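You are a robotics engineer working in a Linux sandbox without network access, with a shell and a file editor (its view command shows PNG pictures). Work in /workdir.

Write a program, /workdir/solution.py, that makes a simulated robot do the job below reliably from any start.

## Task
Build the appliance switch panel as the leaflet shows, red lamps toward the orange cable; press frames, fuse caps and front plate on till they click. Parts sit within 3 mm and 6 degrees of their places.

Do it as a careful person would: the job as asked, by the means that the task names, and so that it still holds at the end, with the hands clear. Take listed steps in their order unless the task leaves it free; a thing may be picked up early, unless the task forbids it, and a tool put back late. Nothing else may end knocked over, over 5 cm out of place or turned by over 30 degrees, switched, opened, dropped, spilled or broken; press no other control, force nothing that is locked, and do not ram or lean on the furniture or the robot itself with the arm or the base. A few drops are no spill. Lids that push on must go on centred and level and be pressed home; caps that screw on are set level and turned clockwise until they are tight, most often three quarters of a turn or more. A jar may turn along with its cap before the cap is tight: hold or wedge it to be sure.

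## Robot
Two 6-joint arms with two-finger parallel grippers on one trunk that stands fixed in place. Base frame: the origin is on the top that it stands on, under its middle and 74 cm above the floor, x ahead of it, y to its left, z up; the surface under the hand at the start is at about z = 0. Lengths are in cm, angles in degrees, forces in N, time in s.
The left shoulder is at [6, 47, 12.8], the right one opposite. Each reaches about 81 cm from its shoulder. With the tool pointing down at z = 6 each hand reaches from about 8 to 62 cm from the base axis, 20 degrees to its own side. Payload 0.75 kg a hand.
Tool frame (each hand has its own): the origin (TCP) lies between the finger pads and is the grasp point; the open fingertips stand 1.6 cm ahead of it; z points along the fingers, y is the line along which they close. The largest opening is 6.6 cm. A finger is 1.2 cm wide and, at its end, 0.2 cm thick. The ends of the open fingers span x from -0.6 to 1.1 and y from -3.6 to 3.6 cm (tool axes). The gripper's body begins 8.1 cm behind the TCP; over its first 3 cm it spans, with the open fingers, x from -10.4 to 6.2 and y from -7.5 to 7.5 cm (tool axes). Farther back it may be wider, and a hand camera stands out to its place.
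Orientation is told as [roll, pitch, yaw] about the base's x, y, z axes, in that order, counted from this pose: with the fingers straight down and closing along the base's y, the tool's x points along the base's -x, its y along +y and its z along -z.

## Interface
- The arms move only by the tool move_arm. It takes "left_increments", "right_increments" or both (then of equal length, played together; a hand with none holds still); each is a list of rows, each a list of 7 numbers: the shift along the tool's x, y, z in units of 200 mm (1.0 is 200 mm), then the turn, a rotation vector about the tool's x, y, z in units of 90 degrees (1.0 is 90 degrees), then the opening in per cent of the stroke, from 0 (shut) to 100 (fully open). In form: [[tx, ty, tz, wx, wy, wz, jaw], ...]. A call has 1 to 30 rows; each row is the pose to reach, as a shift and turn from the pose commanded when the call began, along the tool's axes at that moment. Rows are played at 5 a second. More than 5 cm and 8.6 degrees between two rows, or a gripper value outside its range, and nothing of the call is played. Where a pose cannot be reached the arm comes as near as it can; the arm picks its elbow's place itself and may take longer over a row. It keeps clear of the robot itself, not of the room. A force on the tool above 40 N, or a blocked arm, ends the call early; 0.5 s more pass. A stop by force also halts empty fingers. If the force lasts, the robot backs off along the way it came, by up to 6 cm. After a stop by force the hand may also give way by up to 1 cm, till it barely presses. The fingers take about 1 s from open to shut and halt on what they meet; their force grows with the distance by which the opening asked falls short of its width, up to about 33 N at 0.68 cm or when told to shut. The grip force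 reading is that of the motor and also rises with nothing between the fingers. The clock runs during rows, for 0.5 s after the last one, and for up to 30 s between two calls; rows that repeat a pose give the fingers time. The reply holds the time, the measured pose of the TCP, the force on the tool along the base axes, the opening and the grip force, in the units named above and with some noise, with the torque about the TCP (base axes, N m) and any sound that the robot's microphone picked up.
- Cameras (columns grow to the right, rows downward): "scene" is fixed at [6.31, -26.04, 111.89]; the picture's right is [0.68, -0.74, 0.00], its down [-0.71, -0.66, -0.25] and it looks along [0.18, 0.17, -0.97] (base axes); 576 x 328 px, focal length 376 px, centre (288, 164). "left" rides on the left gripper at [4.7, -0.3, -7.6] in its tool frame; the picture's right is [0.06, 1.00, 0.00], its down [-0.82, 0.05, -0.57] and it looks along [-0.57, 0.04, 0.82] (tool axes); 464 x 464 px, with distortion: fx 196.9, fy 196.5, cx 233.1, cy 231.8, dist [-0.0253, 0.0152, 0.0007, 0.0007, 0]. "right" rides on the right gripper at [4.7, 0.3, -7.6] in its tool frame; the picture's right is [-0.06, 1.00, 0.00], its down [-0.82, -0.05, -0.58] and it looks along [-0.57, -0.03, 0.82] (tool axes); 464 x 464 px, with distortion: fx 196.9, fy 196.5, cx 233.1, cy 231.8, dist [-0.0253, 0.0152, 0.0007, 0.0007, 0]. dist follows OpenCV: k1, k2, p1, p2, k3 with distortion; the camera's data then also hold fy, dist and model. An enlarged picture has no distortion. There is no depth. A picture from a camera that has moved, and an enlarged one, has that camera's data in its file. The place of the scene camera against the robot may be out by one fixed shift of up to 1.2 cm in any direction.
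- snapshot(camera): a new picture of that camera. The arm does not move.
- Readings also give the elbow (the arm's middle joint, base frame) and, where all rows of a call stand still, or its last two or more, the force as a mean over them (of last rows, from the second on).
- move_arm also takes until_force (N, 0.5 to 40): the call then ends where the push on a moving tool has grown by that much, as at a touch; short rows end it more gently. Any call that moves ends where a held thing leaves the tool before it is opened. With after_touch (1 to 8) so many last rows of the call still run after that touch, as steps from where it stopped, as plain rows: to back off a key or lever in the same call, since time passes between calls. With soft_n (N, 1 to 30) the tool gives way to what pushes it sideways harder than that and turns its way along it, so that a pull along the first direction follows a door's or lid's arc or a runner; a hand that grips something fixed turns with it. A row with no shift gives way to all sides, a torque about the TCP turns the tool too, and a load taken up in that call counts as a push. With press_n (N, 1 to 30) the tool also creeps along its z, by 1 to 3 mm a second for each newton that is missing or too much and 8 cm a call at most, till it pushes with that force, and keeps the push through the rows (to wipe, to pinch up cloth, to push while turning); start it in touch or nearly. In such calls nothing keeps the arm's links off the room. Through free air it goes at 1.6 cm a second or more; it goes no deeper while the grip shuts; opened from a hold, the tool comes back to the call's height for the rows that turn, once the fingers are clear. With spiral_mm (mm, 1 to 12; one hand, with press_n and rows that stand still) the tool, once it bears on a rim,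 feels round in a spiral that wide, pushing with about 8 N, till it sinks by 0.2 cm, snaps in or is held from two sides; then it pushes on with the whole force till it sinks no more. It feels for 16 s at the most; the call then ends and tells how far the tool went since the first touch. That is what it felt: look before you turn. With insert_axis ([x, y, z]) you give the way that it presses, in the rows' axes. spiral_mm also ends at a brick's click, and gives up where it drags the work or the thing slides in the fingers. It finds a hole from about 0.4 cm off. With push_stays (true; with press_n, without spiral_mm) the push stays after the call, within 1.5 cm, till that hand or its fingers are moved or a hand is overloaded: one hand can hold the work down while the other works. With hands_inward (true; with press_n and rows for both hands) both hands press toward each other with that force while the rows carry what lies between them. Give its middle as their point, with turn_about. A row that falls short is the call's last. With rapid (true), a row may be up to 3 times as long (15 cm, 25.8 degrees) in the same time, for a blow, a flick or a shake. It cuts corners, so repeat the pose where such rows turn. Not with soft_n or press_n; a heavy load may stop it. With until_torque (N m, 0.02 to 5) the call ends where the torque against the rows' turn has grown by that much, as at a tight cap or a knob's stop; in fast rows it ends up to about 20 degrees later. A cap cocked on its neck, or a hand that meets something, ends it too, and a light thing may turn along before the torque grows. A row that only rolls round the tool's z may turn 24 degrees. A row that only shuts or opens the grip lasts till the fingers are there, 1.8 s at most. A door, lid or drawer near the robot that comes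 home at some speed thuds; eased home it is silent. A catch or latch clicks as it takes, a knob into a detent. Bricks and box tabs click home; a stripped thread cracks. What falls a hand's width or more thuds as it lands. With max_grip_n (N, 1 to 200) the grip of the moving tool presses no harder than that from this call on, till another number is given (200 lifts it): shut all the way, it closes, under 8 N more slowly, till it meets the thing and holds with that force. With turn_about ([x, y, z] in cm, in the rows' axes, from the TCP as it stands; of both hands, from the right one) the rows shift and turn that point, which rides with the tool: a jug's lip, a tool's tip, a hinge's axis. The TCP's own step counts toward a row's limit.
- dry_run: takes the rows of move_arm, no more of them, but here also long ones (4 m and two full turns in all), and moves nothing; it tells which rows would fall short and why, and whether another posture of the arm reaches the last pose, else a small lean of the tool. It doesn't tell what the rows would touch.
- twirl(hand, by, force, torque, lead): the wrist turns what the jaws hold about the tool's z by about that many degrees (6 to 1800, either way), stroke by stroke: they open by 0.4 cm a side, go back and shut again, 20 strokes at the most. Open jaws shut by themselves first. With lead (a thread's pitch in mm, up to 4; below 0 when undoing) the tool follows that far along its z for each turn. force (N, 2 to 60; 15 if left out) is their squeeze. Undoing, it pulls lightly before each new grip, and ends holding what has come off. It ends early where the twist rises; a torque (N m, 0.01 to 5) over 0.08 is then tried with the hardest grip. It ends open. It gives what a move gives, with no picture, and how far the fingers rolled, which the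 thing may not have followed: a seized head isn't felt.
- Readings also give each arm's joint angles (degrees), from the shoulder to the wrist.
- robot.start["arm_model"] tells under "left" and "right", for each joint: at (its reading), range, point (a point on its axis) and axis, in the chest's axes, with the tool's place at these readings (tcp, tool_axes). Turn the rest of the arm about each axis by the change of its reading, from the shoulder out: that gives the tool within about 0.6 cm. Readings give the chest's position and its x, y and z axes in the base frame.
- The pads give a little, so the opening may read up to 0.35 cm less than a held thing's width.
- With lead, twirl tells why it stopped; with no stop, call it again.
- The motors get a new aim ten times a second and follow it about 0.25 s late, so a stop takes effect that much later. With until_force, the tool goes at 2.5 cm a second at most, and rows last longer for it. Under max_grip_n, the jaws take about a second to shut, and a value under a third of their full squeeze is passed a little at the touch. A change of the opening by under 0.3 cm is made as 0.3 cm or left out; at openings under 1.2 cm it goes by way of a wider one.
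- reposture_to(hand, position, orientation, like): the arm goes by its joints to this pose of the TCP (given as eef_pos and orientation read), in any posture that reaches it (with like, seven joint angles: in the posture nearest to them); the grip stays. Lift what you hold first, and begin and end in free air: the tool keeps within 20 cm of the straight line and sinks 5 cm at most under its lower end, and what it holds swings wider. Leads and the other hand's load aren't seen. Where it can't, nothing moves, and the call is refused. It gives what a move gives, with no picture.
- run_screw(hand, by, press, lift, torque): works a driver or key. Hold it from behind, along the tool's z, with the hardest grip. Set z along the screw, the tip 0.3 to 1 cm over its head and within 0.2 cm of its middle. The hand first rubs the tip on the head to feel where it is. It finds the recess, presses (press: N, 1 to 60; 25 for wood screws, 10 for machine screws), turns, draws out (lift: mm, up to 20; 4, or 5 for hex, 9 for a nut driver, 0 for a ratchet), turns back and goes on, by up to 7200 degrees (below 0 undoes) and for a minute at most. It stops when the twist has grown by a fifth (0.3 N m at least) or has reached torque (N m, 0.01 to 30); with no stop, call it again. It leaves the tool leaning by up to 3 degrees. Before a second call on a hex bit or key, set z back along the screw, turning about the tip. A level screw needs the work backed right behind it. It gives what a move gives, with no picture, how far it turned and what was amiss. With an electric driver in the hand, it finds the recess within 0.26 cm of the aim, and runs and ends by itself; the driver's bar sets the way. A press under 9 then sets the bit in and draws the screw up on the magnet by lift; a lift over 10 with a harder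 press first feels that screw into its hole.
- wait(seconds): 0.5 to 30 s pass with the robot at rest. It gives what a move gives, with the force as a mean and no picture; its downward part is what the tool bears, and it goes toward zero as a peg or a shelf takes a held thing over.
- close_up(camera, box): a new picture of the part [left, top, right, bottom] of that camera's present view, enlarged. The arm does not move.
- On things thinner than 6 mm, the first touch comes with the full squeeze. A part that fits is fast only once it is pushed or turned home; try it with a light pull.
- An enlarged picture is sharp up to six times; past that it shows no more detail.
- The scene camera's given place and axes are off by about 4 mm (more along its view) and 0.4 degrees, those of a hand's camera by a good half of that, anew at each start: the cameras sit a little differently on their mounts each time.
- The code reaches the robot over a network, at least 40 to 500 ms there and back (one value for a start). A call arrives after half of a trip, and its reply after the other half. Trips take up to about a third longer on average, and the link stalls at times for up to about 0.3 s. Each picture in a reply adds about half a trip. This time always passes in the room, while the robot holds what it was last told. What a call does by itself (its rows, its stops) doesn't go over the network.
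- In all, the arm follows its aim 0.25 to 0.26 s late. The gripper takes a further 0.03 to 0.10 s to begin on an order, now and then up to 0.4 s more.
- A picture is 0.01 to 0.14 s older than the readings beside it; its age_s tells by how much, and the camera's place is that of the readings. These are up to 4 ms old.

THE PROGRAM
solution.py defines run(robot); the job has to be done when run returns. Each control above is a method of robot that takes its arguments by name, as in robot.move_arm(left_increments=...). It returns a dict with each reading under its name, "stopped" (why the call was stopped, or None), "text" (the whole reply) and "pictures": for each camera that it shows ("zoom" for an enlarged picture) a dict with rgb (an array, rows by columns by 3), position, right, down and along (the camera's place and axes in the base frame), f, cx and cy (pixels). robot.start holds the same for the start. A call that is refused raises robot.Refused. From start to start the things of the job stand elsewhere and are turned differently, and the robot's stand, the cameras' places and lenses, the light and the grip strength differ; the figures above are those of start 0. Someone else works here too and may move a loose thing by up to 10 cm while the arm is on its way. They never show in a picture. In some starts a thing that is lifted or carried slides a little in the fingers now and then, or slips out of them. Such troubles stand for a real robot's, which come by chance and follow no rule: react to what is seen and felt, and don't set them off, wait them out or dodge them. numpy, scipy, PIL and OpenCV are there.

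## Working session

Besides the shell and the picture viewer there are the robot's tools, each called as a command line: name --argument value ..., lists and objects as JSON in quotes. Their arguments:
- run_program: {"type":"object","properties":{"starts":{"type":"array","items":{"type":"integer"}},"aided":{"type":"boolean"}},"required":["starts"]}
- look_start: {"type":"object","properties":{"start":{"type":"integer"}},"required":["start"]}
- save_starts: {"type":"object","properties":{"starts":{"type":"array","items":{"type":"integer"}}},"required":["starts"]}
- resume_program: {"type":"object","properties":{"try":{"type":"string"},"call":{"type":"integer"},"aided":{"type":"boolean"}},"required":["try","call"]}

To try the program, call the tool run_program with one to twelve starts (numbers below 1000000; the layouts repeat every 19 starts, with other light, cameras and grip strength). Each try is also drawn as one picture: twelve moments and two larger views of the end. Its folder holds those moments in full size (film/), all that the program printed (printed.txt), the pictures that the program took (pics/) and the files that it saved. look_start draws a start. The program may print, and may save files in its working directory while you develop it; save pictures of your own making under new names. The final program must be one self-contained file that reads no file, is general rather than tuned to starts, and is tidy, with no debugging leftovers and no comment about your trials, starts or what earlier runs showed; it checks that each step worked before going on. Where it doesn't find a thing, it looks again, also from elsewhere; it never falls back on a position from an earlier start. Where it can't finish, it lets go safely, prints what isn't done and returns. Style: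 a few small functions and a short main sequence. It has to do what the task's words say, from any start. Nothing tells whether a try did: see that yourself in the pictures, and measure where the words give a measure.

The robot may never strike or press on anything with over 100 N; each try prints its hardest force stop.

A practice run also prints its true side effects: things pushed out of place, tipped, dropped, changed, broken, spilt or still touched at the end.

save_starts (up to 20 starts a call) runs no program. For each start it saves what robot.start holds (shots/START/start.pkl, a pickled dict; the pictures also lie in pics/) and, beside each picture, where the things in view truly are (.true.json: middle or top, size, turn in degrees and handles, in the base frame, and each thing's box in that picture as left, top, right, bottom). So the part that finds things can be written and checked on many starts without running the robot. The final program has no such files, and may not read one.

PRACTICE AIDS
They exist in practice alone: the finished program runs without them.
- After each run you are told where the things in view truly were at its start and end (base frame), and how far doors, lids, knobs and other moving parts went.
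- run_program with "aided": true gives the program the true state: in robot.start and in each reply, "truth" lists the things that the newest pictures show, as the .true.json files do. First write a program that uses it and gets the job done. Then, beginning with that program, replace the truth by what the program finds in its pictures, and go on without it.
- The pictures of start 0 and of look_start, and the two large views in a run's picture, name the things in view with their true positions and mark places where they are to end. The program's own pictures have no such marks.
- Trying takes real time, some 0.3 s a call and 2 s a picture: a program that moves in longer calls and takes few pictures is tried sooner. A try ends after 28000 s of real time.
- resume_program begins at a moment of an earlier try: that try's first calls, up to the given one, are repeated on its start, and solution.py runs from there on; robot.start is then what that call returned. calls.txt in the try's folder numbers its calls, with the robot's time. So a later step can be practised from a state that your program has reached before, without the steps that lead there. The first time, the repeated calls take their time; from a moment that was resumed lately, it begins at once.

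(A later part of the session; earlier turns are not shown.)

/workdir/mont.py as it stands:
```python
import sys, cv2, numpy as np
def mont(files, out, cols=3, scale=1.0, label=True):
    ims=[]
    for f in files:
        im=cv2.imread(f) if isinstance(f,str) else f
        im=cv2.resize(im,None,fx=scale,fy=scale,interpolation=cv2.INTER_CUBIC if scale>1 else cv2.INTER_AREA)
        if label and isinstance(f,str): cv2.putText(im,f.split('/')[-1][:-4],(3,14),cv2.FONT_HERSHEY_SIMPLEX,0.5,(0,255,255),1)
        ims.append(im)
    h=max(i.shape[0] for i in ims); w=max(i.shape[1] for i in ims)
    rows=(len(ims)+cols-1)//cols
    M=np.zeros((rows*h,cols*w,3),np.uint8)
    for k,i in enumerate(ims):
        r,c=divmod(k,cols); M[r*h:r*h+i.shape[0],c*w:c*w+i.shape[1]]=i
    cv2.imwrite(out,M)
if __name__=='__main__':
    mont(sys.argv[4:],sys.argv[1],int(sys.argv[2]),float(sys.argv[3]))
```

```bash
cd /workdir && cat src/d_arm.py src/e_spot.py
```

```text
# ---------------------------------------------------------------- the arms

LINKS = [shift(*link) for link in ((0, 0, 0), (0, 0, 0), (6, 0, 30), (0, 0, 30), (0, 0, 0), (0, 0, 0))]
AXES = np.eye(3)[[2, 1, 1, 2, 1, 2]]
TOOL = 19.97
RANGES = np.array([(-170, 170), (-100, 67), (36, 172), (-120, 120), (18, 121), (-167, 167)])
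FRICTION = np.array([.15, .75, .5, .08, .12, .1])
WIGGLE = np.array([0, -.4, 0, 0, 0, 0])
GAIN = 0.6
STROKE, FOCAL, CENTRE = 6.6, 197, 232


class Hand:
    """One arm. Its joints are kept as the motors read them; with the offsets they give the true pose."""

    def __init__(self, robot, name):
        self.robot, self.name, self.side = robot, name, 1 if name == "left" else -1
        self.shoulder = np.add(robot.start["chest position"], (6, 47 * self.side, 0))
        self.offsets = np.zeros(6)
        self.mount = self.nominal = turn(z=-3.45 * self.side) @ shift(4.7, 0, -7.6) @ turn(y=-35) @ turn(z=90)
        self.read(robot.start)
        self.lens = apply(inv(self.forward(self.joints)), robot.start["pictures"][name]["position"])
        self.aim, self.jaw = self.joints.copy(), self.opening
        self.bias, self.way = np.array([0, 0, -.3, 0, 0, 0]), np.zeros(6)

    def forward(self, joints):
        pose = shift(*self.shoulder)
        for link, axis, degrees in zip(LINKS, AXES, joints):
            pose = pose @ link @ turn(*axis * degrees)
        return pose @ shift(z=TOOL)

    def inverse(self, pose):
        x, y, z = wrist = pose[:3, 3] - TOOL * pose[:3, 2] - self.shoulder
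        upper, fore, reach = np.hypot(6, 30), 30, norm(wrist)
        bend = np.arccos(np.clip((reach ** 2 - upper ** 2 - fore ** 2) / (2 * upper * fore), -1, 1))
        rise = np.arctan2(np.hypot(x, y), z) - np.arctan2(fore * np.sin(bend), upper + fore * np.cos(bend))
        arm = np.degrees([np.arctan2(y, x), rise - np.arctan2(6, 30), bend + np.arctan2(6, 30)])
        rest = (inv(turn(z=arm[0]) @ turn(y=arm[1] + arm[2])) @ pose)[:3, :3]
        return np.r_[arm, np.degrees([np.arctan2(rest[1, 2], rest[0, 2]), np.arccos(min(rest[2, 2], 1)),
                                      np.arctan2(rest[2, 1], -rest[2, 0])])]

    def joints_for(self, pose):
        return self.inverse(pose) - self.offsets

    def room(self, pose):
        """How many degrees the joint nearest to its limit has left at this pose."""
        joints = self.joints_for(pose)
        return min((joints - RANGES[:, 0]).min(), (RANGES[:, 1] - joints).min())

    def pose_at(self, joints):
        return self.forward(joints + self.offsets)

    @property
    def pose(self):
        return self.pose_at(self.joints)

    def fingers(self):
        return placed(fingers(self.opening), self.pose)

    def read(self, reply):
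        pose = shift(*reply[self.name + "_eef_pos"])
        pose[:3, :3] = Rotation.from_euler("xyz", reply[self.name + "_orientation"], degrees=True).as_matrix()
        self.joints, self.opening = self.inverse(pose @ DOWN), reply[self.name + "_opening"]
        return reply

    def longest_row(self, rows):
        """The longest step between rows of joint angles, as a share of what a row may be."""
        poses = [self.forward(row) for row in rows]
        steps = np.array([untwist(inv(a) @ b) for a, b in zip(poses, poses[1:])])
        return max(norm(steps[:, :3], axis=1).max() / 4.6, norm(steps[:, 3:], axis=1).max() / 8,
                   np.abs(rows[1] - rows[0]).max() / 8)

    def send(self, aims, **options):
        """Plays a list of aims for the joints, cut into rows and calls of lawful size."""
        rows = [self.aim]
        for aim in aims:
            start, count = rows[-1], 1
            while (excess := self.longest_row(np.linspace(start, aim, count + 1))) > 1:
                count = int(count * excess) + 1
            rows += list(np.linspace(start, aim, count + 1)[1:])
        for first in range(1, len(rows), 22):
            part, back = rows[first:first + 22], inv(self.forward(self.aim))
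            steps = [[*untwist(back @ self.forward(q)) / [20, 20, 20, 90, 90, 90], 100 * min(self.jaw / STROKE, 1)]
                     for q in part]
            reply = self.read(self.robot.move_arm(**{self.name + "_increments": np.round(steps, 6).tolist()}, **options))
            self.aim = part[-1]
            if reply["stopped"]:
                self.aim, self.way = self.joints.copy(), np.zeros(6)
                break
        return reply

    def follow(self, path, **options):
        """Moves the joints along a path; each aim leads its joint by what friction holds back."""
        last, way, lead, aims, moved = self.joints, self.way, self.aim - self.joints, [], np.zeros(6, bool)
        for joints in path:
            moves = np.abs(joints - last) > 0.02
            way = np.where(moves, np.sign(joints - last), way)
            lead = np.where(moves, self.bias + FRICTION * way, lead)
            aims.append(joints + lead)
            last, moved = joints, moved | moves
        reply = self.send(aims[:-1] + [aims[-1] + WIGGLE, aims[-1], aims[-1]], **options)
        if not reply["stopped"]:
            self.bias += GAIN * moved * (self.aim - self.joints - self.bias - FRICTION * way)
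            self.way = way
        return reply

    def line(self, pose, start=None):
        """Joint angles along the straight way to a pose."""
        start = self.pose if start is None else start
        step = untwist(inv(start) @ pose)
        count = int(max(norm(step[:3]) / 2.5, norm(step[3:]) / 6)) + 1
        return [self.joints_for(start @ twist(step * (k + 1) / count)) for k in range(count)]

    def within_reach(self, pose):
        """Joint angles for a pose, or for one nearer to the middle of the arm's reach."""
        outward = (pose[:3, 3] - TOOL * pose[:3, 2] - self.shoulder) * [1, 1, 0]
        inward = outward * (40 / norm(outward) - 1)
        options = [shift(*inward * share) @ pose for share in np.arange(0, 1.01, 0.05)]
        best = next((p for p in options if self.room(p) > 0), pose)
        return np.clip(self.joints_for(best), *RANGES.T)

    def travel(self, pose, height=16.0):
        """Goes up, across at no less than a height, and down to a pose."""
        start = self.pose
        ends = [[self.within_reach(shift(z=rise) @ p) for rise in np.linspace(0, max(height - p[2, 3], 0), 4)]
                for p in (start, pose)]
        across = []
        for joints in np.linspace(ends[0][-1], ends[1][-1], 8)[1:-1]:
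            there = self.pose_at(joints)
            across.append(self.within_reach(shift(z=max(height - there[2, 3], 0)) @ there))
        path = [self.joints] + ends[0][1:] + across + ends[1][::-1]
        return self.follow([b for a, b in zip(path, path[1:]) if np.abs(b - a).max() > 0.01] or path[-1:])

    def trim(self, pose, point, free):
        """The joint angles that bring a point of the tool to where the pose has it, moving only some joints."""
        def miss(joints):
            there = self.pose_at(joints)
            return np.r_[apply(there, point) - apply(pose, point), untwist(there @ inv(pose))[3:] * [.02, .02, .06]]
        joints = self.joints.copy()
        for _ in range(2):
            slopes = np.array([(miss(joints + 0.01 * np.eye(6)[k]) - miss(joints)) / 0.01 for k in free]).T
            joints[free] -= np.linalg.solve(slopes.T @ slopes + 1e-5 * np.eye(len(free)), slopes.T @ miss(joints))
        return joints

    def viewpoint(self, point, distance, yaw=0.0, lean=0.0):
        """A pose from which the camera has a point clear of the fingers, leaning over as far as the reach needs."""
        x, y, _ = np.subtract(point, self.shoulder)
        for lean in np.arange(lean, 60, 4):
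            tool = turn(*np.array([y, -x, 0]) * lean / np.hypot(x, y)) @ turn(z=yaw) @ DOWN @ turn(y=5)
            pose = shift(*point) @ tool @ turn(y=-5) @ shift(z=-distance) @ turn(y=5) @ shift(*-self.mount[:3, 3])
            if self.room(pose) > 0:
                return pose

    def look(self, point, radius):
        """An enlarged picture of what lies within a radius of a point."""
        x, y, z = apply(inv(self.pose @ self.mount), point)
        half = np.clip(FOCAL * radius * norm([x, y, z]) / z ** 2, 39, 230)
        middle = np.clip(CENTRE + FOCAL * np.array([x, y]) / z, half, 464 - half)
        box = np.rint(np.r_[middle - half, middle + half]).astype(int).tolist()
        shot = self.robot.close_up(camera=self.name, box=box)["pictures"]["zoom"]
        crept = shot["position"] - apply(self.forward(self.joints), self.lens)
        return Picture(shot, shift(*crept) @ self.pose @ self.mount)
# ---------------------------------------------------------------- spotting parts by their paints

class Kind:
    """A sort of part: its shape, the paint to look for, the ways it can lie and the turns that leave it alike."""

    def __init__(self, name, shape, keys, rests, period=360, stand=0.0, foils=()):
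        self.name, self.shape, self.keys, self.period = name, shape, keys, period
        self.corners = np.concatenate([solid.points for solid in shape])
        self.middle = (self.corners.min(0) + self.corners.max(0)) / 2
        self.radius = norm(self.corners - self.middle, axis=1).max()
        self.rests = [shift(z=stand - apply(rest, self.corners)[:, 2].min()) @ rest for rest in rests]
        self.large = self.radius > 5
        self.paints = sorted(({solid.paint for solid in shape} | set(foils)) - {"brass"})
        self.stencils = {}

    def alike(self, pose, step=None):
        """The poses in which the part looks the same."""
        return [pose @ turn(z=yaw) for yaw in range(0, 360, max(self.period, step or 1))]

    def nearest(self, pose, to):
        """Of the poses that look the same, the one nearest to another."""
        return pose @ turn(z=self.period * round(heading(inv(pose) @ to) / self.period))

    def stencil(self, pose, eye):
        """Points on and around the part as seen from about there, with a column for each paint."""
        toward = apply(inv(pose), eye) - self.middle
        key = tuple(np.rint(4 * toward / norm(toward)))
        if key not in self.stencils:
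            back = np.array(key) / norm(key)
            across = np.linalg.svd([back])[2][1:]
            eye, ticks = self.middle + 10 * self.radius * back, np.linspace(-1.3, 1.3, 35) * self.radius
            rays = self.middle - eye + np.stack(np.meshgrid(ticks, ticks), -1).reshape(-1, 2) @ across
            depth, which, _ = cast(placed(self.shape, np.eye(4)), eye, rays)
            away, nearest = distance_transform_edt(which.reshape(35, 35) < 0, return_indices=True)
            points = eye + rays * depth.reshape(35, 35)[tuple(nearest)].reshape(-1, 1)
            paints = np.array([solid.paint for solid in self.shape] + [""])[which]
            keep = away.ravel() < 3.7
            self.stencils[key] = points[keep], (paints[keep, None] == self.paints).astype(np.float32)
        return self.stencils[key]


class Spotter:
    """Compares stencils of one kind of part with a picture in which such a part is about so far away."""

    def __init__(self, picture, kind, distance):
        self.picture, self.kind, self.eye = picture, kind, picture.pose[:3, 3]
        self.size = kind.radius * picture.f / distance
        self.zoom = min(1.0, 28 / self.size)
        self.maps = np.dstack([cv2.resize(picture.paint(name), None, fx=self.zoom, fy=self.zoom,
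                                          interpolation=cv2.INTER_AREA) for name in kind.paints])
        self.weights = np.array([WEIGHTS.get(name, 1.0) for name in kind.paints], np.float32)

    def agreement(self, pixels, marks):
        """The correlation between a stencil's paints and those seen at each of some sets of pixels."""
        height, width, count = self.maps.shape
        at = (pixels * self.zoom).astype(int)
        seen = self.maps[np.clip(at[..., 1], 0, height - 1), np.clip(at[..., 0], 0, width - 1)] * self.weights
        seen, marks = seen - seen.mean(-2, keepdims=True), (marks - marks.mean(0)) * self.weights
        power = (marks ** 2).sum() + 1e-6
        return (seen * marks).sum((-1, -2)) / np.sqrt(power * ((seen ** 2).sum((-1, -2)) + 0.03 * power))

    def score(self, pose):
        points, marks = self.kind.stencil(pose, self.eye)
        return self.agreement(self.picture.project(apply(pose, points)), marks)

    def leads(self):
        """Pixels worth a try, each with the paint that it would be the middle of."""
        found, size = [], self.size * self.zoom
        for key in self.kind.keys:
            paint = self.maps[..., self.kind.paints.index(key)]
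            if self.kind.large:
                near = cv2.blur(paint, (int(1.5 * size),) * 2)[::int(0.6 * size), ::int(0.6 * size)]
                found += [(key, at[::-1] * int(0.6 * size)) for at in np.argwhere((near > 0.12) & (near < 0.85))]
                continue
            width = size * (0.45 if len(self.kind.paints) == 1 else 0.15 if key == "red" else 0.3)
            raised = cv2.GaussianBlur(paint, (0, 0), width) - cv2.GaussianBlur(paint, (0, 0), 2 * width)
            peaks = np.argwhere((raised == cv2.dilate(raised, np.ones((int(size / 2) | 1,) * 2))) & (raised > 0.04))
            found += [(key, at[::-1]) for at in peaks[np.argsort(-raised[tuple(peaks.T)])[:int(24 / self.kind.radius)]]]
        return [(key, (at + 0.5) / self.zoom) for key, at in found]

    def guesses(self, key, pixel, level):
        """The best score and pose of each way of lying, for a part with a paint centred near a pixel."""
        kind, picture, found = self.kind, self.picture, []
        steps = np.stack(np.meshgrid(*[np.linspace(-.25, .25, 6 if kind.large else 5) * self.size] * 2), -1).reshape(-1, 2)
        foot, column = picture.on_level(pixel, level + 1), kind.paints.index(key)
        for rest in kind.rests:
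            best = (0, None)
            for yaw in range(0, kind.period if rest[2, 2] > 0.9 else 360, 15):
                pose = shift(*foot[:2], level) @ turn(z=yaw) @ rest
                points, marks = kind.stencil(pose, self.eye)
                points = apply(pose, points)
                middle = np.average(points, 0, marks[:, column] + 1e-6)
                pixels = picture.project(points[::2] + picture.on_level(pixel, middle[2]) - middle)
                scores = self.agreement(pixels + steps[:, None], marks[::2])
                if scores.max() > best[0]:
                    best = scores.max(), shift(*picture.on_level(pixel + steps[scores.argmax()], middle[2]) - middle) @ pose
            found.append(best)
        return [guess for guess in found if guess[0] > 0.3]

    def polish(self, pose):
        """Climbs to the best score nearby; returns it with its pose."""
        ray = apply(pose, self.kind.middle) - self.eye
        stride, rise = 0.08 * self.kind.radius, 0.7 * self.kind.large
        tilt = 8 if len(self.kind.rests) > 2 else 0
        moves = np.array([(stride, 0, 0, 0, 0, 0), (0, stride, 0, 0, 0, 0), (*ray * rise / ray[2], 0, 0, 0),
                          (0, 0, 0, tilt, 0, 0), (0, 0, 0, 0, tilt, 0), (0, 0, 0, 0, 0, 6)])
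        moves = np.r_[np.zeros((1, 6)), moves[moves.any(1)], -moves[moves.any(1)]]
        for scale in (1, 0.5, 0.25):
            points, marks = self.kind.stencil(pose, self.eye)
            nudges = np.array([twist(move * scale) for move in moves])
            for _ in range(6):
                centre = shift(*apply(pose, self.kind.middle))
                poses = centre @ nudges @ inv(centre) @ pose
                pixels = self.picture.project(points @ poses[:, :3, :3].transpose(0, 2, 1) + poses[:, None, :3, 3])
                scores = self.agreement(pixels, marks) - 0.002 * moves.any(1)
                pose = poses[scores.argmax()]
                if scores.argmax() == 0:
                    break
        return scores.max(), pose

    def best(self, level_at, wanted, most):
        """Scores and poses of the likeliest parts, among the pixels that are wanted."""
        guesses = [guess for key, pixel in self.leads() if wanted(pixel)
                   for guess in self.guesses(key, pixel, level_at(pixel))]
        guesses.sort(key=lambda guess: -guess[0])
        return sorted((self.polish(pose) for _, pose in guesses[:most]), key=lambda guess: -guess[0])


WEIGHTS = dict(red=2.0, orange=1.5, blue=1.4, green=1.4, yellow=1.4, black=0.8)
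UPRIGHT = [np.eye(4)]
TUMBLED = UPRIGHT + [turn(x=86), turn(x=-86), turn(y=76), turn(y=-76)]
KINDS = {kind.name: kind for kind in (
    Kind("box", BOX, ["white"], UPRIGHT),
    Kind("plate", PLATE, ["steel"], UPRIGHT, 180, 2),
    Kind("frame", FRAME, ["grey"], UPRIGHT, 180, 0.8),
    *(Kind(paint + " switch", switch(paint), [paint], TUMBLED) for paint in ("blue", "green", "yellow")),
    Kind("black switch", switch("black"), ["black", "red"], TUMBLED, foils=("blue", "green", "yellow")),
    Kind("fuse module", HOLDER, ["white"], TUMBLED, 180),
    Kind("cap", CAP, ["black"], UPRIGHT + [turn(x=90)], 1),
    Kind("fuse", FUSE, ["steel"], [turn(x=90)], 1),
    Kind("racked fuse", RACKED_FUSE, ["steel"], UPRIGHT, 1, 1.2))}
```

```bash
cd /workdir && cat src/f_world.py src/g_grips.py; cat runs/023_start1/log.txt | tail -30
```

```text
# ---------------------------------------------------------------- what lies where

BOX_HEIGHT = 6.65
ON_BOX = [block((-60, 60), 160, (-9, -6.65), "any"), block((-14, 18), 88, (-6.65, -5.45), "wood"),
          Solid([(18.6 + x + 0.79 * z, y, z - 6.65) for x in (-1.2, 9) for y in (-22, 22) for z in (0, 28)], "any")]
ON_BASE = [rod([(6, 0), (6, 3)], "finger"), rod([(3, 3), (3, 110)], "finger"),
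           rod([(11.5, 0), (11.5, 20)], "finger", 6, 47), rod([(11.5, 0), (11.5, 20)], "finger", 6, -47)]
TILES = [(x, y * side) for side in (1, -1) for x, y in ((39, 39), (19, 39), (19, 13), (39, 13))]
BOX_VIEWS = ((0, 0, 25), (-90, 20, 25), (0, 30, 25), (90, 10, 25), (0, 0, 16))
DOUBTS = np.r_[5, 5, .2, 10, np.tile([2, .7, .7, 3, 1.5, 4, .2, .2, .2, .25, .25, .25], 2)]


class Stuck(Exception):
    """A step cannot be done."""


class Part:
    def __init__(self, kind, pose):
        self.kind, self.pose, self.seated = kind, pose, False

    @property
    def middle(self):
        return apply(self.pose, self.kind.middle)


class World:
    """The two hands, the box and the parts that have been found."""

    def __init__(self, robot):
        self.hands = [Hand(robot, "left"), Hand(robot, "right")]
        self.box, self.parts = Part(KINDS["box"], shift(33, 0, BOX_HEIGHT)), []

    def fixtures(self):
        return placed(ON_BOX + BOX, self.box.pose) + placed(ON_BASE, np.eye(4))

    def scene(self, but=()):
        return self.fixtures() + [item for part in self.parts if part not in but
                                  for item in placed(part.kind.shape, part.pose)]

    def ground(self, picture, pixel):
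        """The point of the fixtures that a pixel shows."""
        eye, ray = picture.pose[:3, 3], picture.rays([pixel])
        return eye + ray[0] * min(cast(self.fixtures(), eye, ray)[0][0], 200)

    def use(self, hand):
        """Parks the other hand, out of this one's way."""
        for other in self.hands:
            park = shift(28, 42 * other.side, 25) @ DOWN
            if other is not hand and norm(other.pose[:3, 3] - park[:3, 3]) > 4:
                other.travel(park, 22)
        return hand

    def nearest_hand(self, point):
        return min(self.hands, key=lambda hand: norm(hand.shoulder - point))

    def find_box(self):
        kind = self.box.kind
        for x, y in [(33, 0)] + TILES:
            hand = self.use(self.nearest_hand((x, y, 0)))
            hand.travel(hand.viewpoint((x, y, 5), 38), 22)
            picture = hand.look((x, y, 5), 22)
            spotter = Spotter(picture, kind, norm(picture.pose[:3, 3] - (x, y, 5)))
            for _, pose in spotter.best(lambda pixel: BOX_HEIGHT - 5.45, lambda pixel: True, 4)[:1]:
                fits = [Fit([picture], BOX, pose @ turn(z=yaw), hand.fingers(), (2, 2, 2, 5, 5, 5), 1.5)
                        for yaw in (0, 90, 180, 270)]
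                fit = max(fits, key=lambda fit: fit.share + picture.most("orange", apply(fit.pose, CABLE), 0.6))
                note("box", [round(f.share, 2) for f in fits], [picture.most("orange", apply(f.pose, CABLE), 0.6) for f in fits])
                if fit.share > 0.45:
                    self.box.pose = shift(*fit.pose[:2, 3], BOX_HEIGHT) @ turn(z=heading(fit.pose))
                    return
        raise Stuck("the switch box was not found")

    def calibrate(self):
        """Learns each arm's joint offsets and camera mount from several views of the box and of the fingers."""
        start, sights = self.box.pose, []
        for hand in self.hands:
            self.use(hand)
            seen = 0
            for yaw, lean, distance in BOX_VIEWS + BOX_VIEWS:
                hand.jaw = STROKE if distance > 20 else 4
                hand.travel(hand.viewpoint(self.box.pose[:3, 3], distance, yaw, lean), 18 if seen > 2 else 22)
                picture = hand.look(self.box.pose[:3, 3], 11 if seen else 14)
                guess = Spotter(picture, self.box.kind, distance).polish(self.box.pose)[1] if not seen else self.box.pose
                for reach in (3, 0.6):
                    fit = Fit([picture], BOX, guess, hand.fingers(), (3, 3, 2, 5, 5, 5), reach)
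                    guess = fit.pose
                note("calibrate", hand.name, yaw, lean, distance, round(fit.share, 2))
                if fit.share > 0.6:
                    sights.append((hand, hand.joints, inv(picture.pose) @ fit.pose))
                    seen += 1
                if distance < 20:
                    picture = hand.look(hand.pose[:3, 3], 4)
                    fit = Fit([picture], fingers(hand.opening), hand.pose, (), (.3,) * 6, 0.5)
                    note("fingers", round(fit.share, 2), untwist(inv(hand.pose) @ fit.pose))
                    sights += [(hand, None, inv(picture.pose) @ fit.pose @ shift(x=.06))] * int(fit.share > 0.65)
                self.adjust(start, sights)
                if seen >= len(BOX_VIEWS):
                    break
            if seen < 3:
                raise Stuck("the box could not be measured")

    def adjust(self, start, sights):
        def misses(values):
            self.box.pose = start @ shift(*values[:3]) @ turn(z=values[3])
            for hand, own in zip(self.hands, values[4:].reshape(2, 12)):
                hand.offsets, hand.mount = own[:6], hand.nominal @ twist(own[6:])
            return np.concatenate([values / DOUBTS] + [
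                untwist(hand.mount @ seen) / (.04, .04, .05, .5, .5, .5) if joints is None else
                untwist(inv(self.box.pose) @ hand.pose_at(joints) @ hand.mount @ seen) / (.03, .03, .04, .12, .12, .08)
                for hand, joints, seen in sights])
        misses(least_squares(misses, np.zeros(28), loss="soft_l1", f_scale=2, x_scale=DOUBTS, xtol=1e-4).x)

    def recognise(self, hand, kind, guess, but=(), margin=1.0):
        """Looks closely for a part near a guess; returns its pose and how well it agrees with the picture."""
        middle = apply(guess, kind.middle)
        picture = hand.look(middle, 1.3 * kind.radius + margin)
        spotter = Spotter(picture, kind, norm(middle - picture.pose[:3, 3]))
        near = picture.project(middle), spotter.size * (0.6 + margin / kind.radius)
        options = [spotter.polish(guess)] + spotter.best(lambda pixel: self.ground(picture, pixel)[2],
                                                         lambda pixel: norm(pixel - near[0]) < near[1], 4)[:2]
        others, results = self.scene(but) + hand.fingers(), []
        for score, pose in options:
            upright = kind.period == 1 and pose[2, 2] > 0.9
            spread = (.6, .6, .15, 1, 1, .1) if upright else (.6, .6, .6, 6, 6, 6)
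            fit = Fit([picture], kind.shape, pose, others, spread, 0.15 * kind.radius)
            results.append((spotter.score(fit.pose), fit.share, fit.pose))
        score, share, pose = max(results, key=lambda result: result[0] + result[1])
        note("recognise", kind.name, apply(pose, kind.middle), round(angle(pose[:3, 2], (0, 0, 1))), round(heading(pose)), f"{score:.2f} {share:.2f}", picture=picture, guess=guess, found=pose, kind=kind.name, fingers=(hand.opening, hand.pose))
        return kind.nearest(pose, guess), min(score, share + 0.12)

    def taken(self, kind, point):
        """Whether a known part is at a point, so that no part of this kind can be."""
        def inside(part):
            low, high = part.kind.corners.min(0) - 0.3, part.kind.corners.max(0) + 0.3
            local = apply(inv(part.pose), point)
            return np.all((local > low) & (local < high)) or (part.kind is kind and norm(point - part.middle) < 0.7 * kind.radius)
        return any(inside(part) for part in self.parts)

    def missing(self):
        return [kind for kind, count in ((KINDS[name], count) for name, count in KIT.items())
                if sum(part.kind is kind for part in self.parts) < count]

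    def scan(self, hand, point, radius):
        """Adds the missing parts that the hand sees within a radius of a point."""
        picture = hand.look(point, radius)
        eye = picture.pose[:3, 3]
        note("scan", point, picture=picture, fingers=(hand.opening, hand.pose))
        for kind in self.missing():
            scene = self.scene() + hand.fingers()
            def free(pixel):
                return cast(scene, eye, picture.rays([pixel]))[1][0] in (0, 1, 3)
            spotter = Spotter(picture, kind, norm(eye - point))
            tried = []
            for score, guess in spotter.best(lambda pixel: self.ground(picture, pixel)[2], free, 10):
                middle = apply(guess, kind.middle)
                if (score < 0.52 or not (8 < middle[0] < 54 and abs(middle[1]) < 58) or kind not in self.missing() or self.taken(kind, middle) or
                        any(norm(middle - other) < 0.7 * kind.radius for other in tried)):
                    continue
                tried.append(middle)
                pose, quality = self.recognise(hand, kind, guess)
                if quality > 0.58 and not self.taken(kind, apply(pose, kind.middle)):
                    self.parts.append(Part(kind, pose))

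    def survey(self):
        for x, y in TILES:
            hand = self.use(self.nearest_hand((x, y, 0)))
            hand.jaw = STROKE
            hand.travel(hand.viewpoint((x, y, 2), 38), 22)
            self.scan(hand, np.array((x, y, 2)), 16.5)


KIT = {"plate": 1, "frame": 2, "blue switch": 1, "green switch": 1, "yellow switch": 1, "fuse module": 4,
       "black switch": 1, "cap": 4, "racked fuse": 4}
# ---------------------------------------------------------------- where the gripper fits

TIP = np.array([0.27, 0, 1.6])
FINGER_DOTS = np.array([(x, y, 1.6 - back) for back in (0, .3, .6, 1, 1.4, 1.9, 2.5, 3.2, 4.1, 5.5, 7.5)
                        for x in np.linspace(-.3 - .33 * back, .85 + .2 * back, 4) for y in (.02 * back, .2 + .42 * back)])
BODY_DOTS = np.array([(x, y, -8.1) for x in np.linspace(-10.4, 6.2, 10) for y in np.linspace(-7.5, 7.5, 9)] +
                     [(x, y, z) for x in (-10.4, 0, 6.2) for y in (-7.5, 0, 7.5) for z in (-11, -16)] +
                     [(x, y, -7) for x in (3.5, 6.2) for y in (-1.5, 1.5)])


class Grip:
    """A way to hold a part: the tool's pose in the part's frame, and the width between the fingers."""

    def __init__(self, point, yaw, tilt, width, cost=0.0):
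        lift = 0.55 * abs(np.sin(np.radians(tilt)))
        self.pose = shift(*point) @ shift(z=lift) @ turn(z=yaw) @ turn(y=tilt) @ DOWN @ shift(*-TIP)
        self.tilt, self.width, self.cost = tilt, width, cost + (tilt / 20) ** 2


def grips(spots, yaws, width, most_tilt, cost=0.0):
    return [Grip(spot, yaw, tilt, width, cost) for spot in spots for yaw in yaws
            for tilt in range(-most_tilt, most_tilt + 1, 6)]


ALONG, ACROSS, ROUND = (-90, 90), (0, 180), range(0, 360, 15)
MODULE_GRIPS = grips([(0, 0, 2.62)], ALONG, 3.17, 54) + grips([(0, 0, 2.62)], ACROSS, 2.0, 54, 1)
GRIPS = {"frame": grips([(0, 0, -.2)], ALONG, 5.7, 36) +
         grips([(x, y, -.2) for x in (-2.455, 2.455) for y in (-1.27, 1.27)], ALONG, .79, 30, 1.5),
         "plate": grips([(0, y, .65) for y in (-1.27, 1.27)], ALONG, 2.6, 36),
         "cap": grips([(0, 0, .6)], ROUND, 1.56, 36),
         "racked fuse": grips([(0, 0, 1.65)], ROUND, .63, 36),
         **{name: MODULE_GRIPS for name in KINDS if name.endswith(("switch", "module"))}}


class Room:
    """Measures how clear of a scene the gripper is."""

    def __init__(self, scene):
        planes = [solid.planes @ inv(pose) for solid, pose in scene]
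        self.starts = np.cumsum([0] + [len(p) for p in planes[:-1]])
        self.planes = np.concatenate(planes).astype(np.float32)

    def depth(self, points):
        """About how far each point is outside the scene."""
        heights = self.planes[:, :3] @ np.float32(points).T + self.planes[:, 3:]
        return np.maximum.reduceat(heights, self.starts).min(0)

    def gap(self, pose, opening):
        """What is left of the gripper's clearance after a margin that grows toward the wrist."""
        side = FINGER_DOTS + (0, opening / 2, 0)
        dots = np.r_[side, side * (1, -1, 1), BODY_DOTS]
        return (self.depth(apply(pose, dots)) - 0.07 * (1.6 - dots[:, 2])).min()
plan green switch left tilt 6 w 3.17 cost 0.9 gaps 2.55 0.38 [ -39.75   -8.6   136.22   -8.44   49.24 -108.88] [ -54.29   35.43   63.7    -3.14   76.22 -142.23]
recognise green switch [24.73 27.99  3.31] 1 -14 0.80 0.89 #0
recognise green switch [24.76 28.05  3.27] 0 -14 0.66 0.71 #1
at grip [ 0.01 -0.1  -0.06] [ 0.1 -0.5  2.5]
shut 3.08 33.4 [-0.02 -0.09 -0.12] [ 1.4 -0.7  6.7]
lifted 3.08 [-0.8 -0.9 -4.5]
held 0.66 504 [-0.07  0.05 -0.21 -0.05  0.01 -0.13] doubt [0.01 0.   0.01 0.08 0.09 0.07] #2
saved hover at call 169
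every row is in reach
panel 0.55 1195 [ 0.01  0.01 -0.03  0.01 -0.03  0.23] #3
Traceback (most recent call last):
  File "solution.py", line 16, in run
    goal=seat()@inv(held); S=shift(dx,dy,2.15)@seat(); t=hand.robot.last['time']
                                                         ~~~~~~~~~~~~~~~^^^^^^^^
KeyError: 'time'
```

```bash
cd /workdir && sed -i '/dry_run/d' solution.py && cat solution.py | head -20
```

```text
import sys; sys.path.insert(0,'/workdir')
import os; os.environ['OMP_NUM_THREADS']='1'; os.environ['OPENBLAS_NUM_THREADS']='1'
from exp import *
import traceback
def run(robot):
    try:
        w=restore(g,robot,'/workdir/runs/022_start1/s3.pkl')
        def loose(n): return [p for p in w.parts if p.kind.name==n and not p.seated][0]
        part=loose('green switch'); hand,grip,s=plan(w,part,w.box.pose@shift(3,1.27,-1.55)); rel=inv(w.box.pose)@s; seat=lambda:w.box.pose@rel
        held=pick(w,hand,part,grip); held=see_held(w,hand,part,held); pt=held[:3,3]
        hand.travel(shift(z=3.3)@seat()@inv(held)); save(w,'hover'); pickle.dump(held,open('held.pkl','wb'))
        for method in('corner','dither','spiral'):
          for dx,dy in((0,0),(.18,0),(-.18,0),(0,.18),(0,-.18),(.15,.15),(-.15,-.15)):
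            see_panel(w,hand,seat()[:3,3],8,placed(part.kind.shape,hand.pose@held))
            goal=seat()@inv(held); S=shift(dx,dy,2.15)@seat(); t=hand.robot.last['time']
            if method=='corner':
                c=shift(1.975,-1.08,0)
                def at(inset,z,f): return S@c@shift(-inset,inset,z)@turn(10*f,6*f,0)@inv(c)@inv(held)
                settle(hand,at(.3,.4,1),pt,.15,.2,2)
                hand.follow([hand.joints_for(P) for P in(at(.3,-.3,1),at(.3,-.4,1),at(-.3,-.4,1),at(-.3,-.4,1),at(-.3,-.4,.6),at(-.3,-.5,.3),at(-.25,-.7,0),at(0,-.9,0))])
```

resume_program --try "022_start1" --call 160

```text
start 1: the program ran to its end; ended at 542 s after 151 calls; force stops 0; side effects: gs switch2 is still touched; picture: runs/024_start1/film.png
truly, at the start (base frame, cm): fridge switch module middle [14.1, -5.8, 1.9], turned 131.0 degrees; fuse module middle [34.3, -14.0, 3.3], turned -86.0 degrees; cartridge fuse middle [23.0, -15.1, 2.5], turned -90.0 degrees; hood switch module middle [24.8, 28.1, 3.1], turned -105.0 degrees; fuse module middle [33.6, -25.5, 3.3], turned -49.0 degrees; washer switch module middle [22.9, 17.2, 3.1], turned -27.0 degrees; fuse module middle [44.0, -22.5, 3.3], turned 93.0 degrees; fuse module middle [33.5, -36.6, 3.3], turned -65.0 degrees; grid frame middle [45.5, 22.0, 2.3], turned -90.0 degrees; grid frame middle [36.7, 22.0, 2.3], turned -90.0 degrees; fuse cap middle [27.7, -14.0, 2.1], turned -90.0 degrees; fuse cap middle [27.7, -19.2, 2.1], turned -90.0 degrees; fuse cap middle [27.7, -24.4, 2.1], turned -90.0 degrees; fuse cap middle [27.7, -29.6, 2.1], turned -90.0 degrees; front plate middle [45.5, -32.5, 3.9], turned -90.0 degrees; switch box middle [34.5, 1.0, 4.3], turned -90.0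 degrees
truly, at the end (base frame, cm): fridge switch module middle [36.5, 4.8, 6.9], turned -92.0 degrees; fuse module middle [34.3, -14.0, 3.3], turned -86.0 degrees; cartridge fuse middle [23.0, -15.1, 2.5], turned -90.0 degrees; hood switch module middle [36.3, 2.2, 10.7], turned -92.0 degrees; fuse module middle [33.6, -25.5, 3.3], turned -49.0 degrees; cartridge fuse middle [23.0, -22.3, 2.5], turned -90.0 degrees; washer switch module middle [22.9, 17.2, 3.1], turned -27.0 degrees; fuse module middle [44.0, -22.5, 3.3], turned 93.0 degrees; cartridge fuse middle [23.0, -18.7, 2.5], turned -90.0 degrees; hob switch module middle [29.4, 41.9, 3.1], turned 30.0 degrees; fuse module middle [33.5, -36.6, 3.3], turned -65.0 degrees; cartridge fuse middle [23.0, -25.9, 2.5], turned -90.0 degrees; grid frame middle [36.4, 0.9, 6.9], turned -92.0 degrees; grid frame middle [30.4, 1.2, 6.9], turned 88.0 degrees; fuse cap middle [27.7, -14.0, 2.1], turned -90.0 degrees; fuse cap middle [27.7, -19.2, 2.1], turned -90.0 degrees
```

```bash
cd /workdir && cat runs/024_start1/log.txt | cut -c1-330
```

```text
plan green switch left tilt 6 w 3.17 cost 0.9 gaps 2.55 0.38 [ -39.75   -8.6   136.22   -8.44   49.24 -108.88] [ -54.29   35.43   63.7    -3.14   76.22 -142.23]
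recognise green switch [24.77 28.    3.29] 1 -14 0.79 0.90 #0
recognise green switch [24.76 28.02  3.27] 0 -14 0.67 0.73 #1
at grip [-0.03 -0.04 -0.01] [ 0.5 -0.4  2.6]
shut 3.08 32.5 [-0.06 -0.   -0.08] [ 1.4 -0.2  6.1]
lifted 3.08 [ 0.6 -1.2 -2.2]
held 0.58 546 [-0.09  0.1  -0.21  0.06  0.   -0.35] doubt [0.01 0.   0.01 0.08 0.09 0.07] #2
saved hover at call 170
panel 0.55 1198 [ 0.01  0.   -0.02  0.   -0.08  0.31] #3
RESULT corner 0 0 [-0.01  0.1   1.27] [ 6.9 -8.7 -0.2] 7.5
panel 0.55 1255 [-0.05  0.04 -0.02 -0.01  0.09  0.01] #4
RESULT corner 0.18 0 [-0.    0.08  1.48] [ 3.7 -4.2 -0.2] 6.2
panel 0.55 1244 [-0.03  0.07  0.02  0.01 -0.01  0.03] #5
RESULT corner -0.18 0 [-0.03  0.09  1.56] [ 5.2 -5.1 -0.6] 5.8
panel 0.55 1221 [-0.07  0.12 -0.    0.07 -0.07  0.08] #6
RESULT corner 0 0.18 [-0.16  0.17  1.39] [ 6.2 -8.6  0.2] 7.1
panel 0.43 1234 [-0.19  0.02  0.02  0.78  0.09  0.22] #7
RESULT corner 0 -0.18 [-0.14 -0.19  1.95] [ 5.1 -7.4  5.2] 6.2
panel 0.42 1234 [-0.04  0.    0.01  0.01  0.03 -0.  ] #8
RESULT corner 0.15 0.15 [0.05 0.26 1.19] [ 7.  -8.   0.4] 5.9
panel 0.43 1259 [-0.05  0.08  0.02  0.01 -0.01  0.09] #9
RESULT corner -0.15 -0.15 [-0.24 -0.16  1.93] [ 6.4 -7.3  5.9] 5.9
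held 0.56 513 [-0.04  0.04  0.03  0.31 -0.51 -0.04] doubt [0.01 0.01 0.01 0.13 0.2  0.08] #10
panel 0.41 1263 [ 0.    0.03 -0.02 -0.   -0.03  0.04] #11
RESULT dither 0 0 [0.06 0.09 1.47] [ 6.5 -7.8  1. ] 11.1
panel 0.43 1233 [ 0.07 -0.13  0.01  0.04 -0.01 -0.09] #12
RESULT dither 0.18 0 [ 0.14 -0.01  1.51] [ 6.  -8.6  0.9] 10.7
panel 0.52 1246 [ 0.12 -0.   -0.05 -0.87  0.02 -0.4 ] #13
RESULT dither -0.18 0 [-0.03 -0.08  1.89] [ 7.2 -8.6  0.8] 9.3
panel 0.54 1211 [ 0.03 -0.01  0.01  0.01 -0.03 -0.04] #14
RESULT dither 0 0.18 [0.   0.08 1.78] [ 3.5 -6.7 -0.7] 9.4
panel 0.53 1264 [-0.02  0.06  0.   -0.06 -0.02 -0.11] #15
RESULT dither 0 -0.18 [ 0.09 -0.08  1.68] [ 5.6 -6.7  0.5] 9.3
panel 0.52 1237 [ 0.08 -0.12  0.   -0.02  0.01 -0.23] #16
RESULT dither 0.15 0.15 [0.07 0.01 1.58] [ 6.8 -9.8 -0.1] 10.7
panel 0.52 1252 [ 0.04 -0.03 -0.   -0.03  0.   -0.14] #17
RESULT dither -0.15 -0.15 [ 0.05 -0.05  1.58] [ 6.7 -8.   1. ] 10.6
held 0.55 516 [ 0.06  0.03  0.03  0.41 -1.6  -0.43] doubt [0.01 0.01 0.02 0.14 0.23 0.1 ] #18
panel 0.53 1245 [ 0.02 -0.05  0.    0.07  0.05 -0.05] #19
  [266] move_arm {'press_n': 6, 'spiral_mm': 4, 'insert_axis': [-0.1062, 0.0164, 0.9942]} | None | left joints allow a turn about the tool's z of: [310.0, -30.0] / the left tool went since the first touch: [-0.03, -0.09, -0.02]
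RESULT spiral 0 0 [ 0.16 -0.15 -0.23] [-3.8  6.7  9.1] 22.8
resync [ 0.03 -0.01 -0.49 -0.03  0.77  0.02] [ 0.05 -2.09 -0.55 -0.02  0.09 -0.17] 431.2
panel 0.51 1246 [-0.03 -0.08  0.   -0.05 -0.02 -0.38] #20
  [274] move_arm {'press_n': 6, 'spiral_mm': 4, 'insert_axis': [-0.132, 0.0299, 0.9908]} | None | left joints allow a turn about the tool's z of: [310.0, -30.0] / the left tool went since the first touch: [-0.01, -0.09, 0.0]
RESULT spiral 0.18 0 [ 0.23 -0.21 -0.23] [ 2.3 -2.6 11.4] 24.0
resync [-0.04 -0.36 -1.18 -0.08  0.73 -0.33] [ 0.09 -2.23 -0.71 -0.    0.05 -0.4 ] 458.9
panel 0.52 1229 [ 0.01 -0.08 -0.01  0.04 -0.03 -0.69] #21
  [280] move_arm {'press_n': 6, 'spiral_mm': 4, 'insert_axis': [-0.1058, 0.0061, 0.9944]} | stopped in row 5 (left hand): it sank and bears again, or is held from two sides; the commanded pose is now the measured one | left joints allow a turn about the tool's z of: [310.0, -30.0] / the left tool went since the first touch: [0.4
RESULT spiral -0.18 0 [ 0.19 -0.07 -0.16] [-1.2  1.9 -0.5] 11.2
resync [ 0.03  0.01 -0.62 -0.06  0.54 -0.  ] [ 0.03 -2.18 -0.51  0.15 -0.12 -0.38] 473.8
panel 0.53 1262 [ 0.07 -0.02  0.    0.05  0.06 -0.12] #22
  [287] move_arm {'press_n': 6, 'spiral_mm': 4, 'insert_axis': [-0.132, 0.0287, 0.9908]} | None | left joints allow a turn about the tool's z of: [310.0, -30.0] / the left tool went since the first touch: [0.03, -0.01, 0.0]
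RESULT spiral 0 0.18 [ 0.21 -0.15 -0.23] [ 1.9 -4.7  4.4] 23.1
resync [-0.13 -0.05 -1.74 -0.01  0.51 -0.07] [-0.28 -2.23 -0.79  0.02 -0.04 -0.11] 500.6
panel 0.51 1150 [-0.08  0.22  0.01 -0.02 -0.07 -0.17] #23
  [293] move_arm {'press_n': 6, 'spiral_mm': 4, 'insert_axis': [-0.1087, 0.0109, 0.994]} | stopped in row 5 (left hand): it sank and bears again, or is held from two sides; the commanded pose is now the measured one | left joints allow a turn about the tool's z of: [310.0, -30.0] / the left tool went since the first touch: [-0.0
RESULT spiral 0 -0.18 [ 0.18 -0.09 -0.23] [-1.3  2.1  0. ] 8.0
resync [ 0.04 -0.05 -1.05  0.2   0.82 -0.36] [ 0.01 -2.08 -0.47 -0.04 -0.26 -0.09] 512.3
panel 0.52 1252 [ 0.04 -0.05 -0.02 -0.06  0.06 -0.15] #24
  [299] move_arm {'press_n': 6, 'spiral_mm': 4, 'insert_axis': [-0.1075, 0.0109, 0.9941]} | stopped in row 5 (left hand): it sank and bears again, or is held from two sides; the commanded pose is now the measured one | left joints allow a turn about the tool's z of: [310.0, -30.0] / the left tool went since the first touch: [-0.
RESULT spiral 0.15 0.15 [ 0.17 -0.04 -0.2 ] [-1.3  3.3 -0.1] 6.7
resync [-0.03 -0.03 -0.94  0.28  0.36 -0.03] [ 0.08 -1.55 -0.67 -0.22 -0.04  0.13] 522.6
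panel 0.54 1235 [ 0.02  0.01  0.02  0.08 -0.06  0.02] #25
  [307] move_arm {'press_n': 6, 'spiral_mm': 4, 'insert_axis': [-0.1312, 0.0293, 0.9909]} | stopped in row 5 (left hand): it sank and bears again, or is held from two sides; the commanded pose is now the measured one | left joints allow a turn about the tool's z of: [310.0, -30.0] / the left tool went since the first touch: [0.1
RESULT spiral -0.15 -0.15 [ 0.18 -0.21 -0.2 ] [-2.2  3.2 -0.9] 14.1
resync [-0.02  0.04 -0.6   0.04  0.28 -0.06] [ 0.02 -2.06 -0.46 -0.03 -0.19 -0.16] 540.3
held 0.59 512 [ 0.01  0.11  0.1   1.65 -1.1  -0.03] doubt [0.01 0.01 0.01 0.13 0.22 0.09] #26
```

```bash
cd /workdir && cat nv.py && python3 nv.py runs/024_start1 3 1 1 2 3 7 19 26 && python3 -c "
import cv2; print(cv2.imread('/workdir/pics/m.png').shape)"; ls runs/024_start1 runs/024_start1/pics | head -30
```

```text
"""dev: python3 nv.py run cols scale n1 n2 ... -> pics/m.png"""
import sys; sys.path.insert(0,'/workdir')
from dev import *
from mont import mont
g=load(); globals().update(g)
run=glob.glob('runs/'+sys.argv[1])[0]; ims=[]
for a in sys.argv[4:]:
    r=run
    if ':' in a: r,a=a.split(':'); r=glob.glob('runs/'+r)[0]
    p,k=getnote(g,r,int(a))
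    oth=placed(fingers(k['fingers'][0]),k['fingers'][1]) if 'fingers' in k else []
    items=[(KINDS[k['kind']].shape,k['found'])] if 'found' in k else []
    items+=[(KINDS[n].shape,P) for n,P in k.get('items',[])]
    im=draw(g,p,items,oth,step=8); cv2.putText(im,a,(3,20),0,.7,(0,255,255),2); ims.append(im)
mont(ims,'pics/m.png',int(sys.argv[2]),float(sys.argv[3]))
runs/024_start1:
calls.txt
film
film.png
held.pkl
hover.pkl
log.txt
notes
pics
printed.txt
solution.py

runs/024_start1/pics:
192_zoom.json
192_zoom.png
194_zoom.json
194_zoom.png
197_zoom.json
197_zoom.png
202_zoom.json
202_zoom.png
204_zoom.json
204_zoom.png
211_zoom.json
211_zoom.png
216_zoom.json
216_zoom.png
222_zoom.json
222_zoom.png
228_zoom.jsonTraceback (most recent call last):
  File "/workdir/nv.py", line 6, in <module>
    run=glob.glob('runs/'+sys.argv[1])[0]; ims=[]
        ~~~~~~~~~~~~~~~~~~~~~~~~~~~~~~^^^
IndexError: list index out of range
```

View /workdir/pics/m.png

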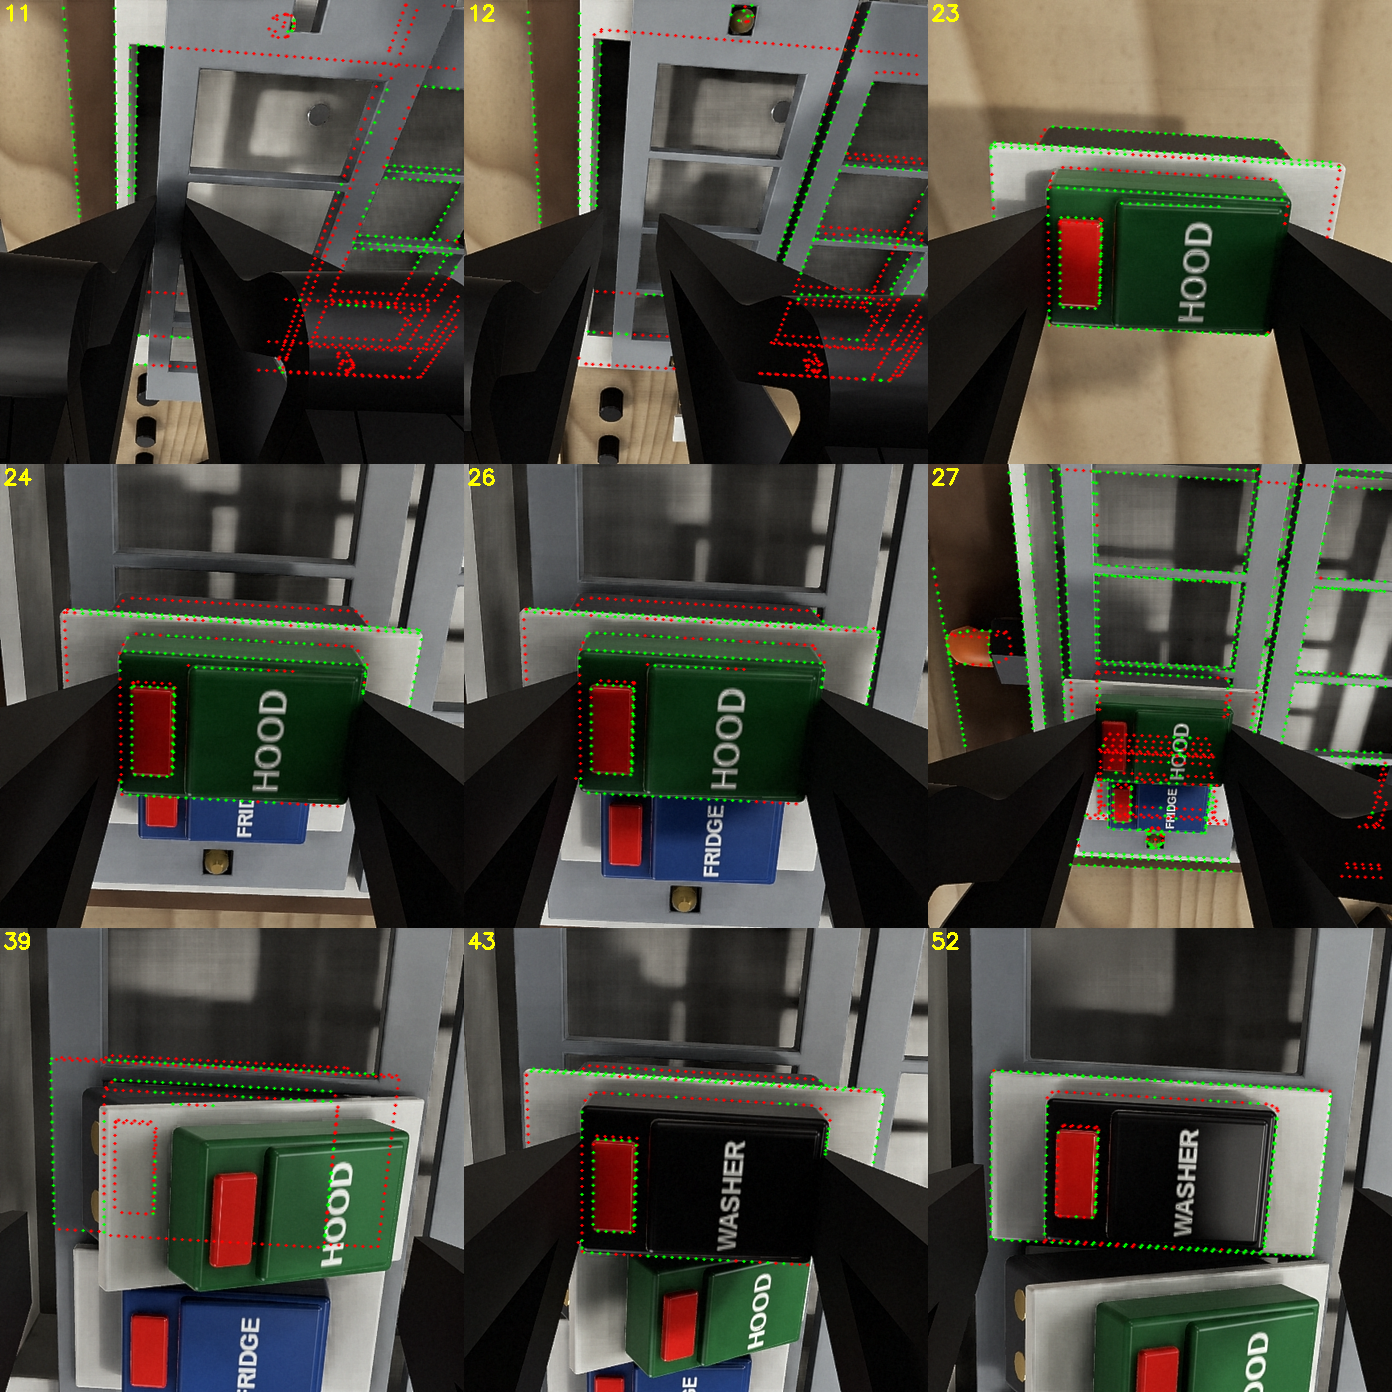

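```bash
cd /workdir && python3 nv.py 024_start1 3 1 3 7 19 && cp pics/m.png pics/m1.png && python3 nv.py 022_start1 3 1 4 11 12 && python3 - <<'E'
import cv2,numpy as np
a=cv2.imread('/workdir/pics/m1.png'); b=cv2.imread('/workdir/pics/m.png'); c=cv2.imread('/workdir/start0/pics/000_left.png')
c=(255*(c/255.)**.5).astype(np.uint8); b[:,:464]=c
cv2.imwrite('/workdir/pics/m.png',np.vstack([a,b]))
E
```

```text
(no output)
```

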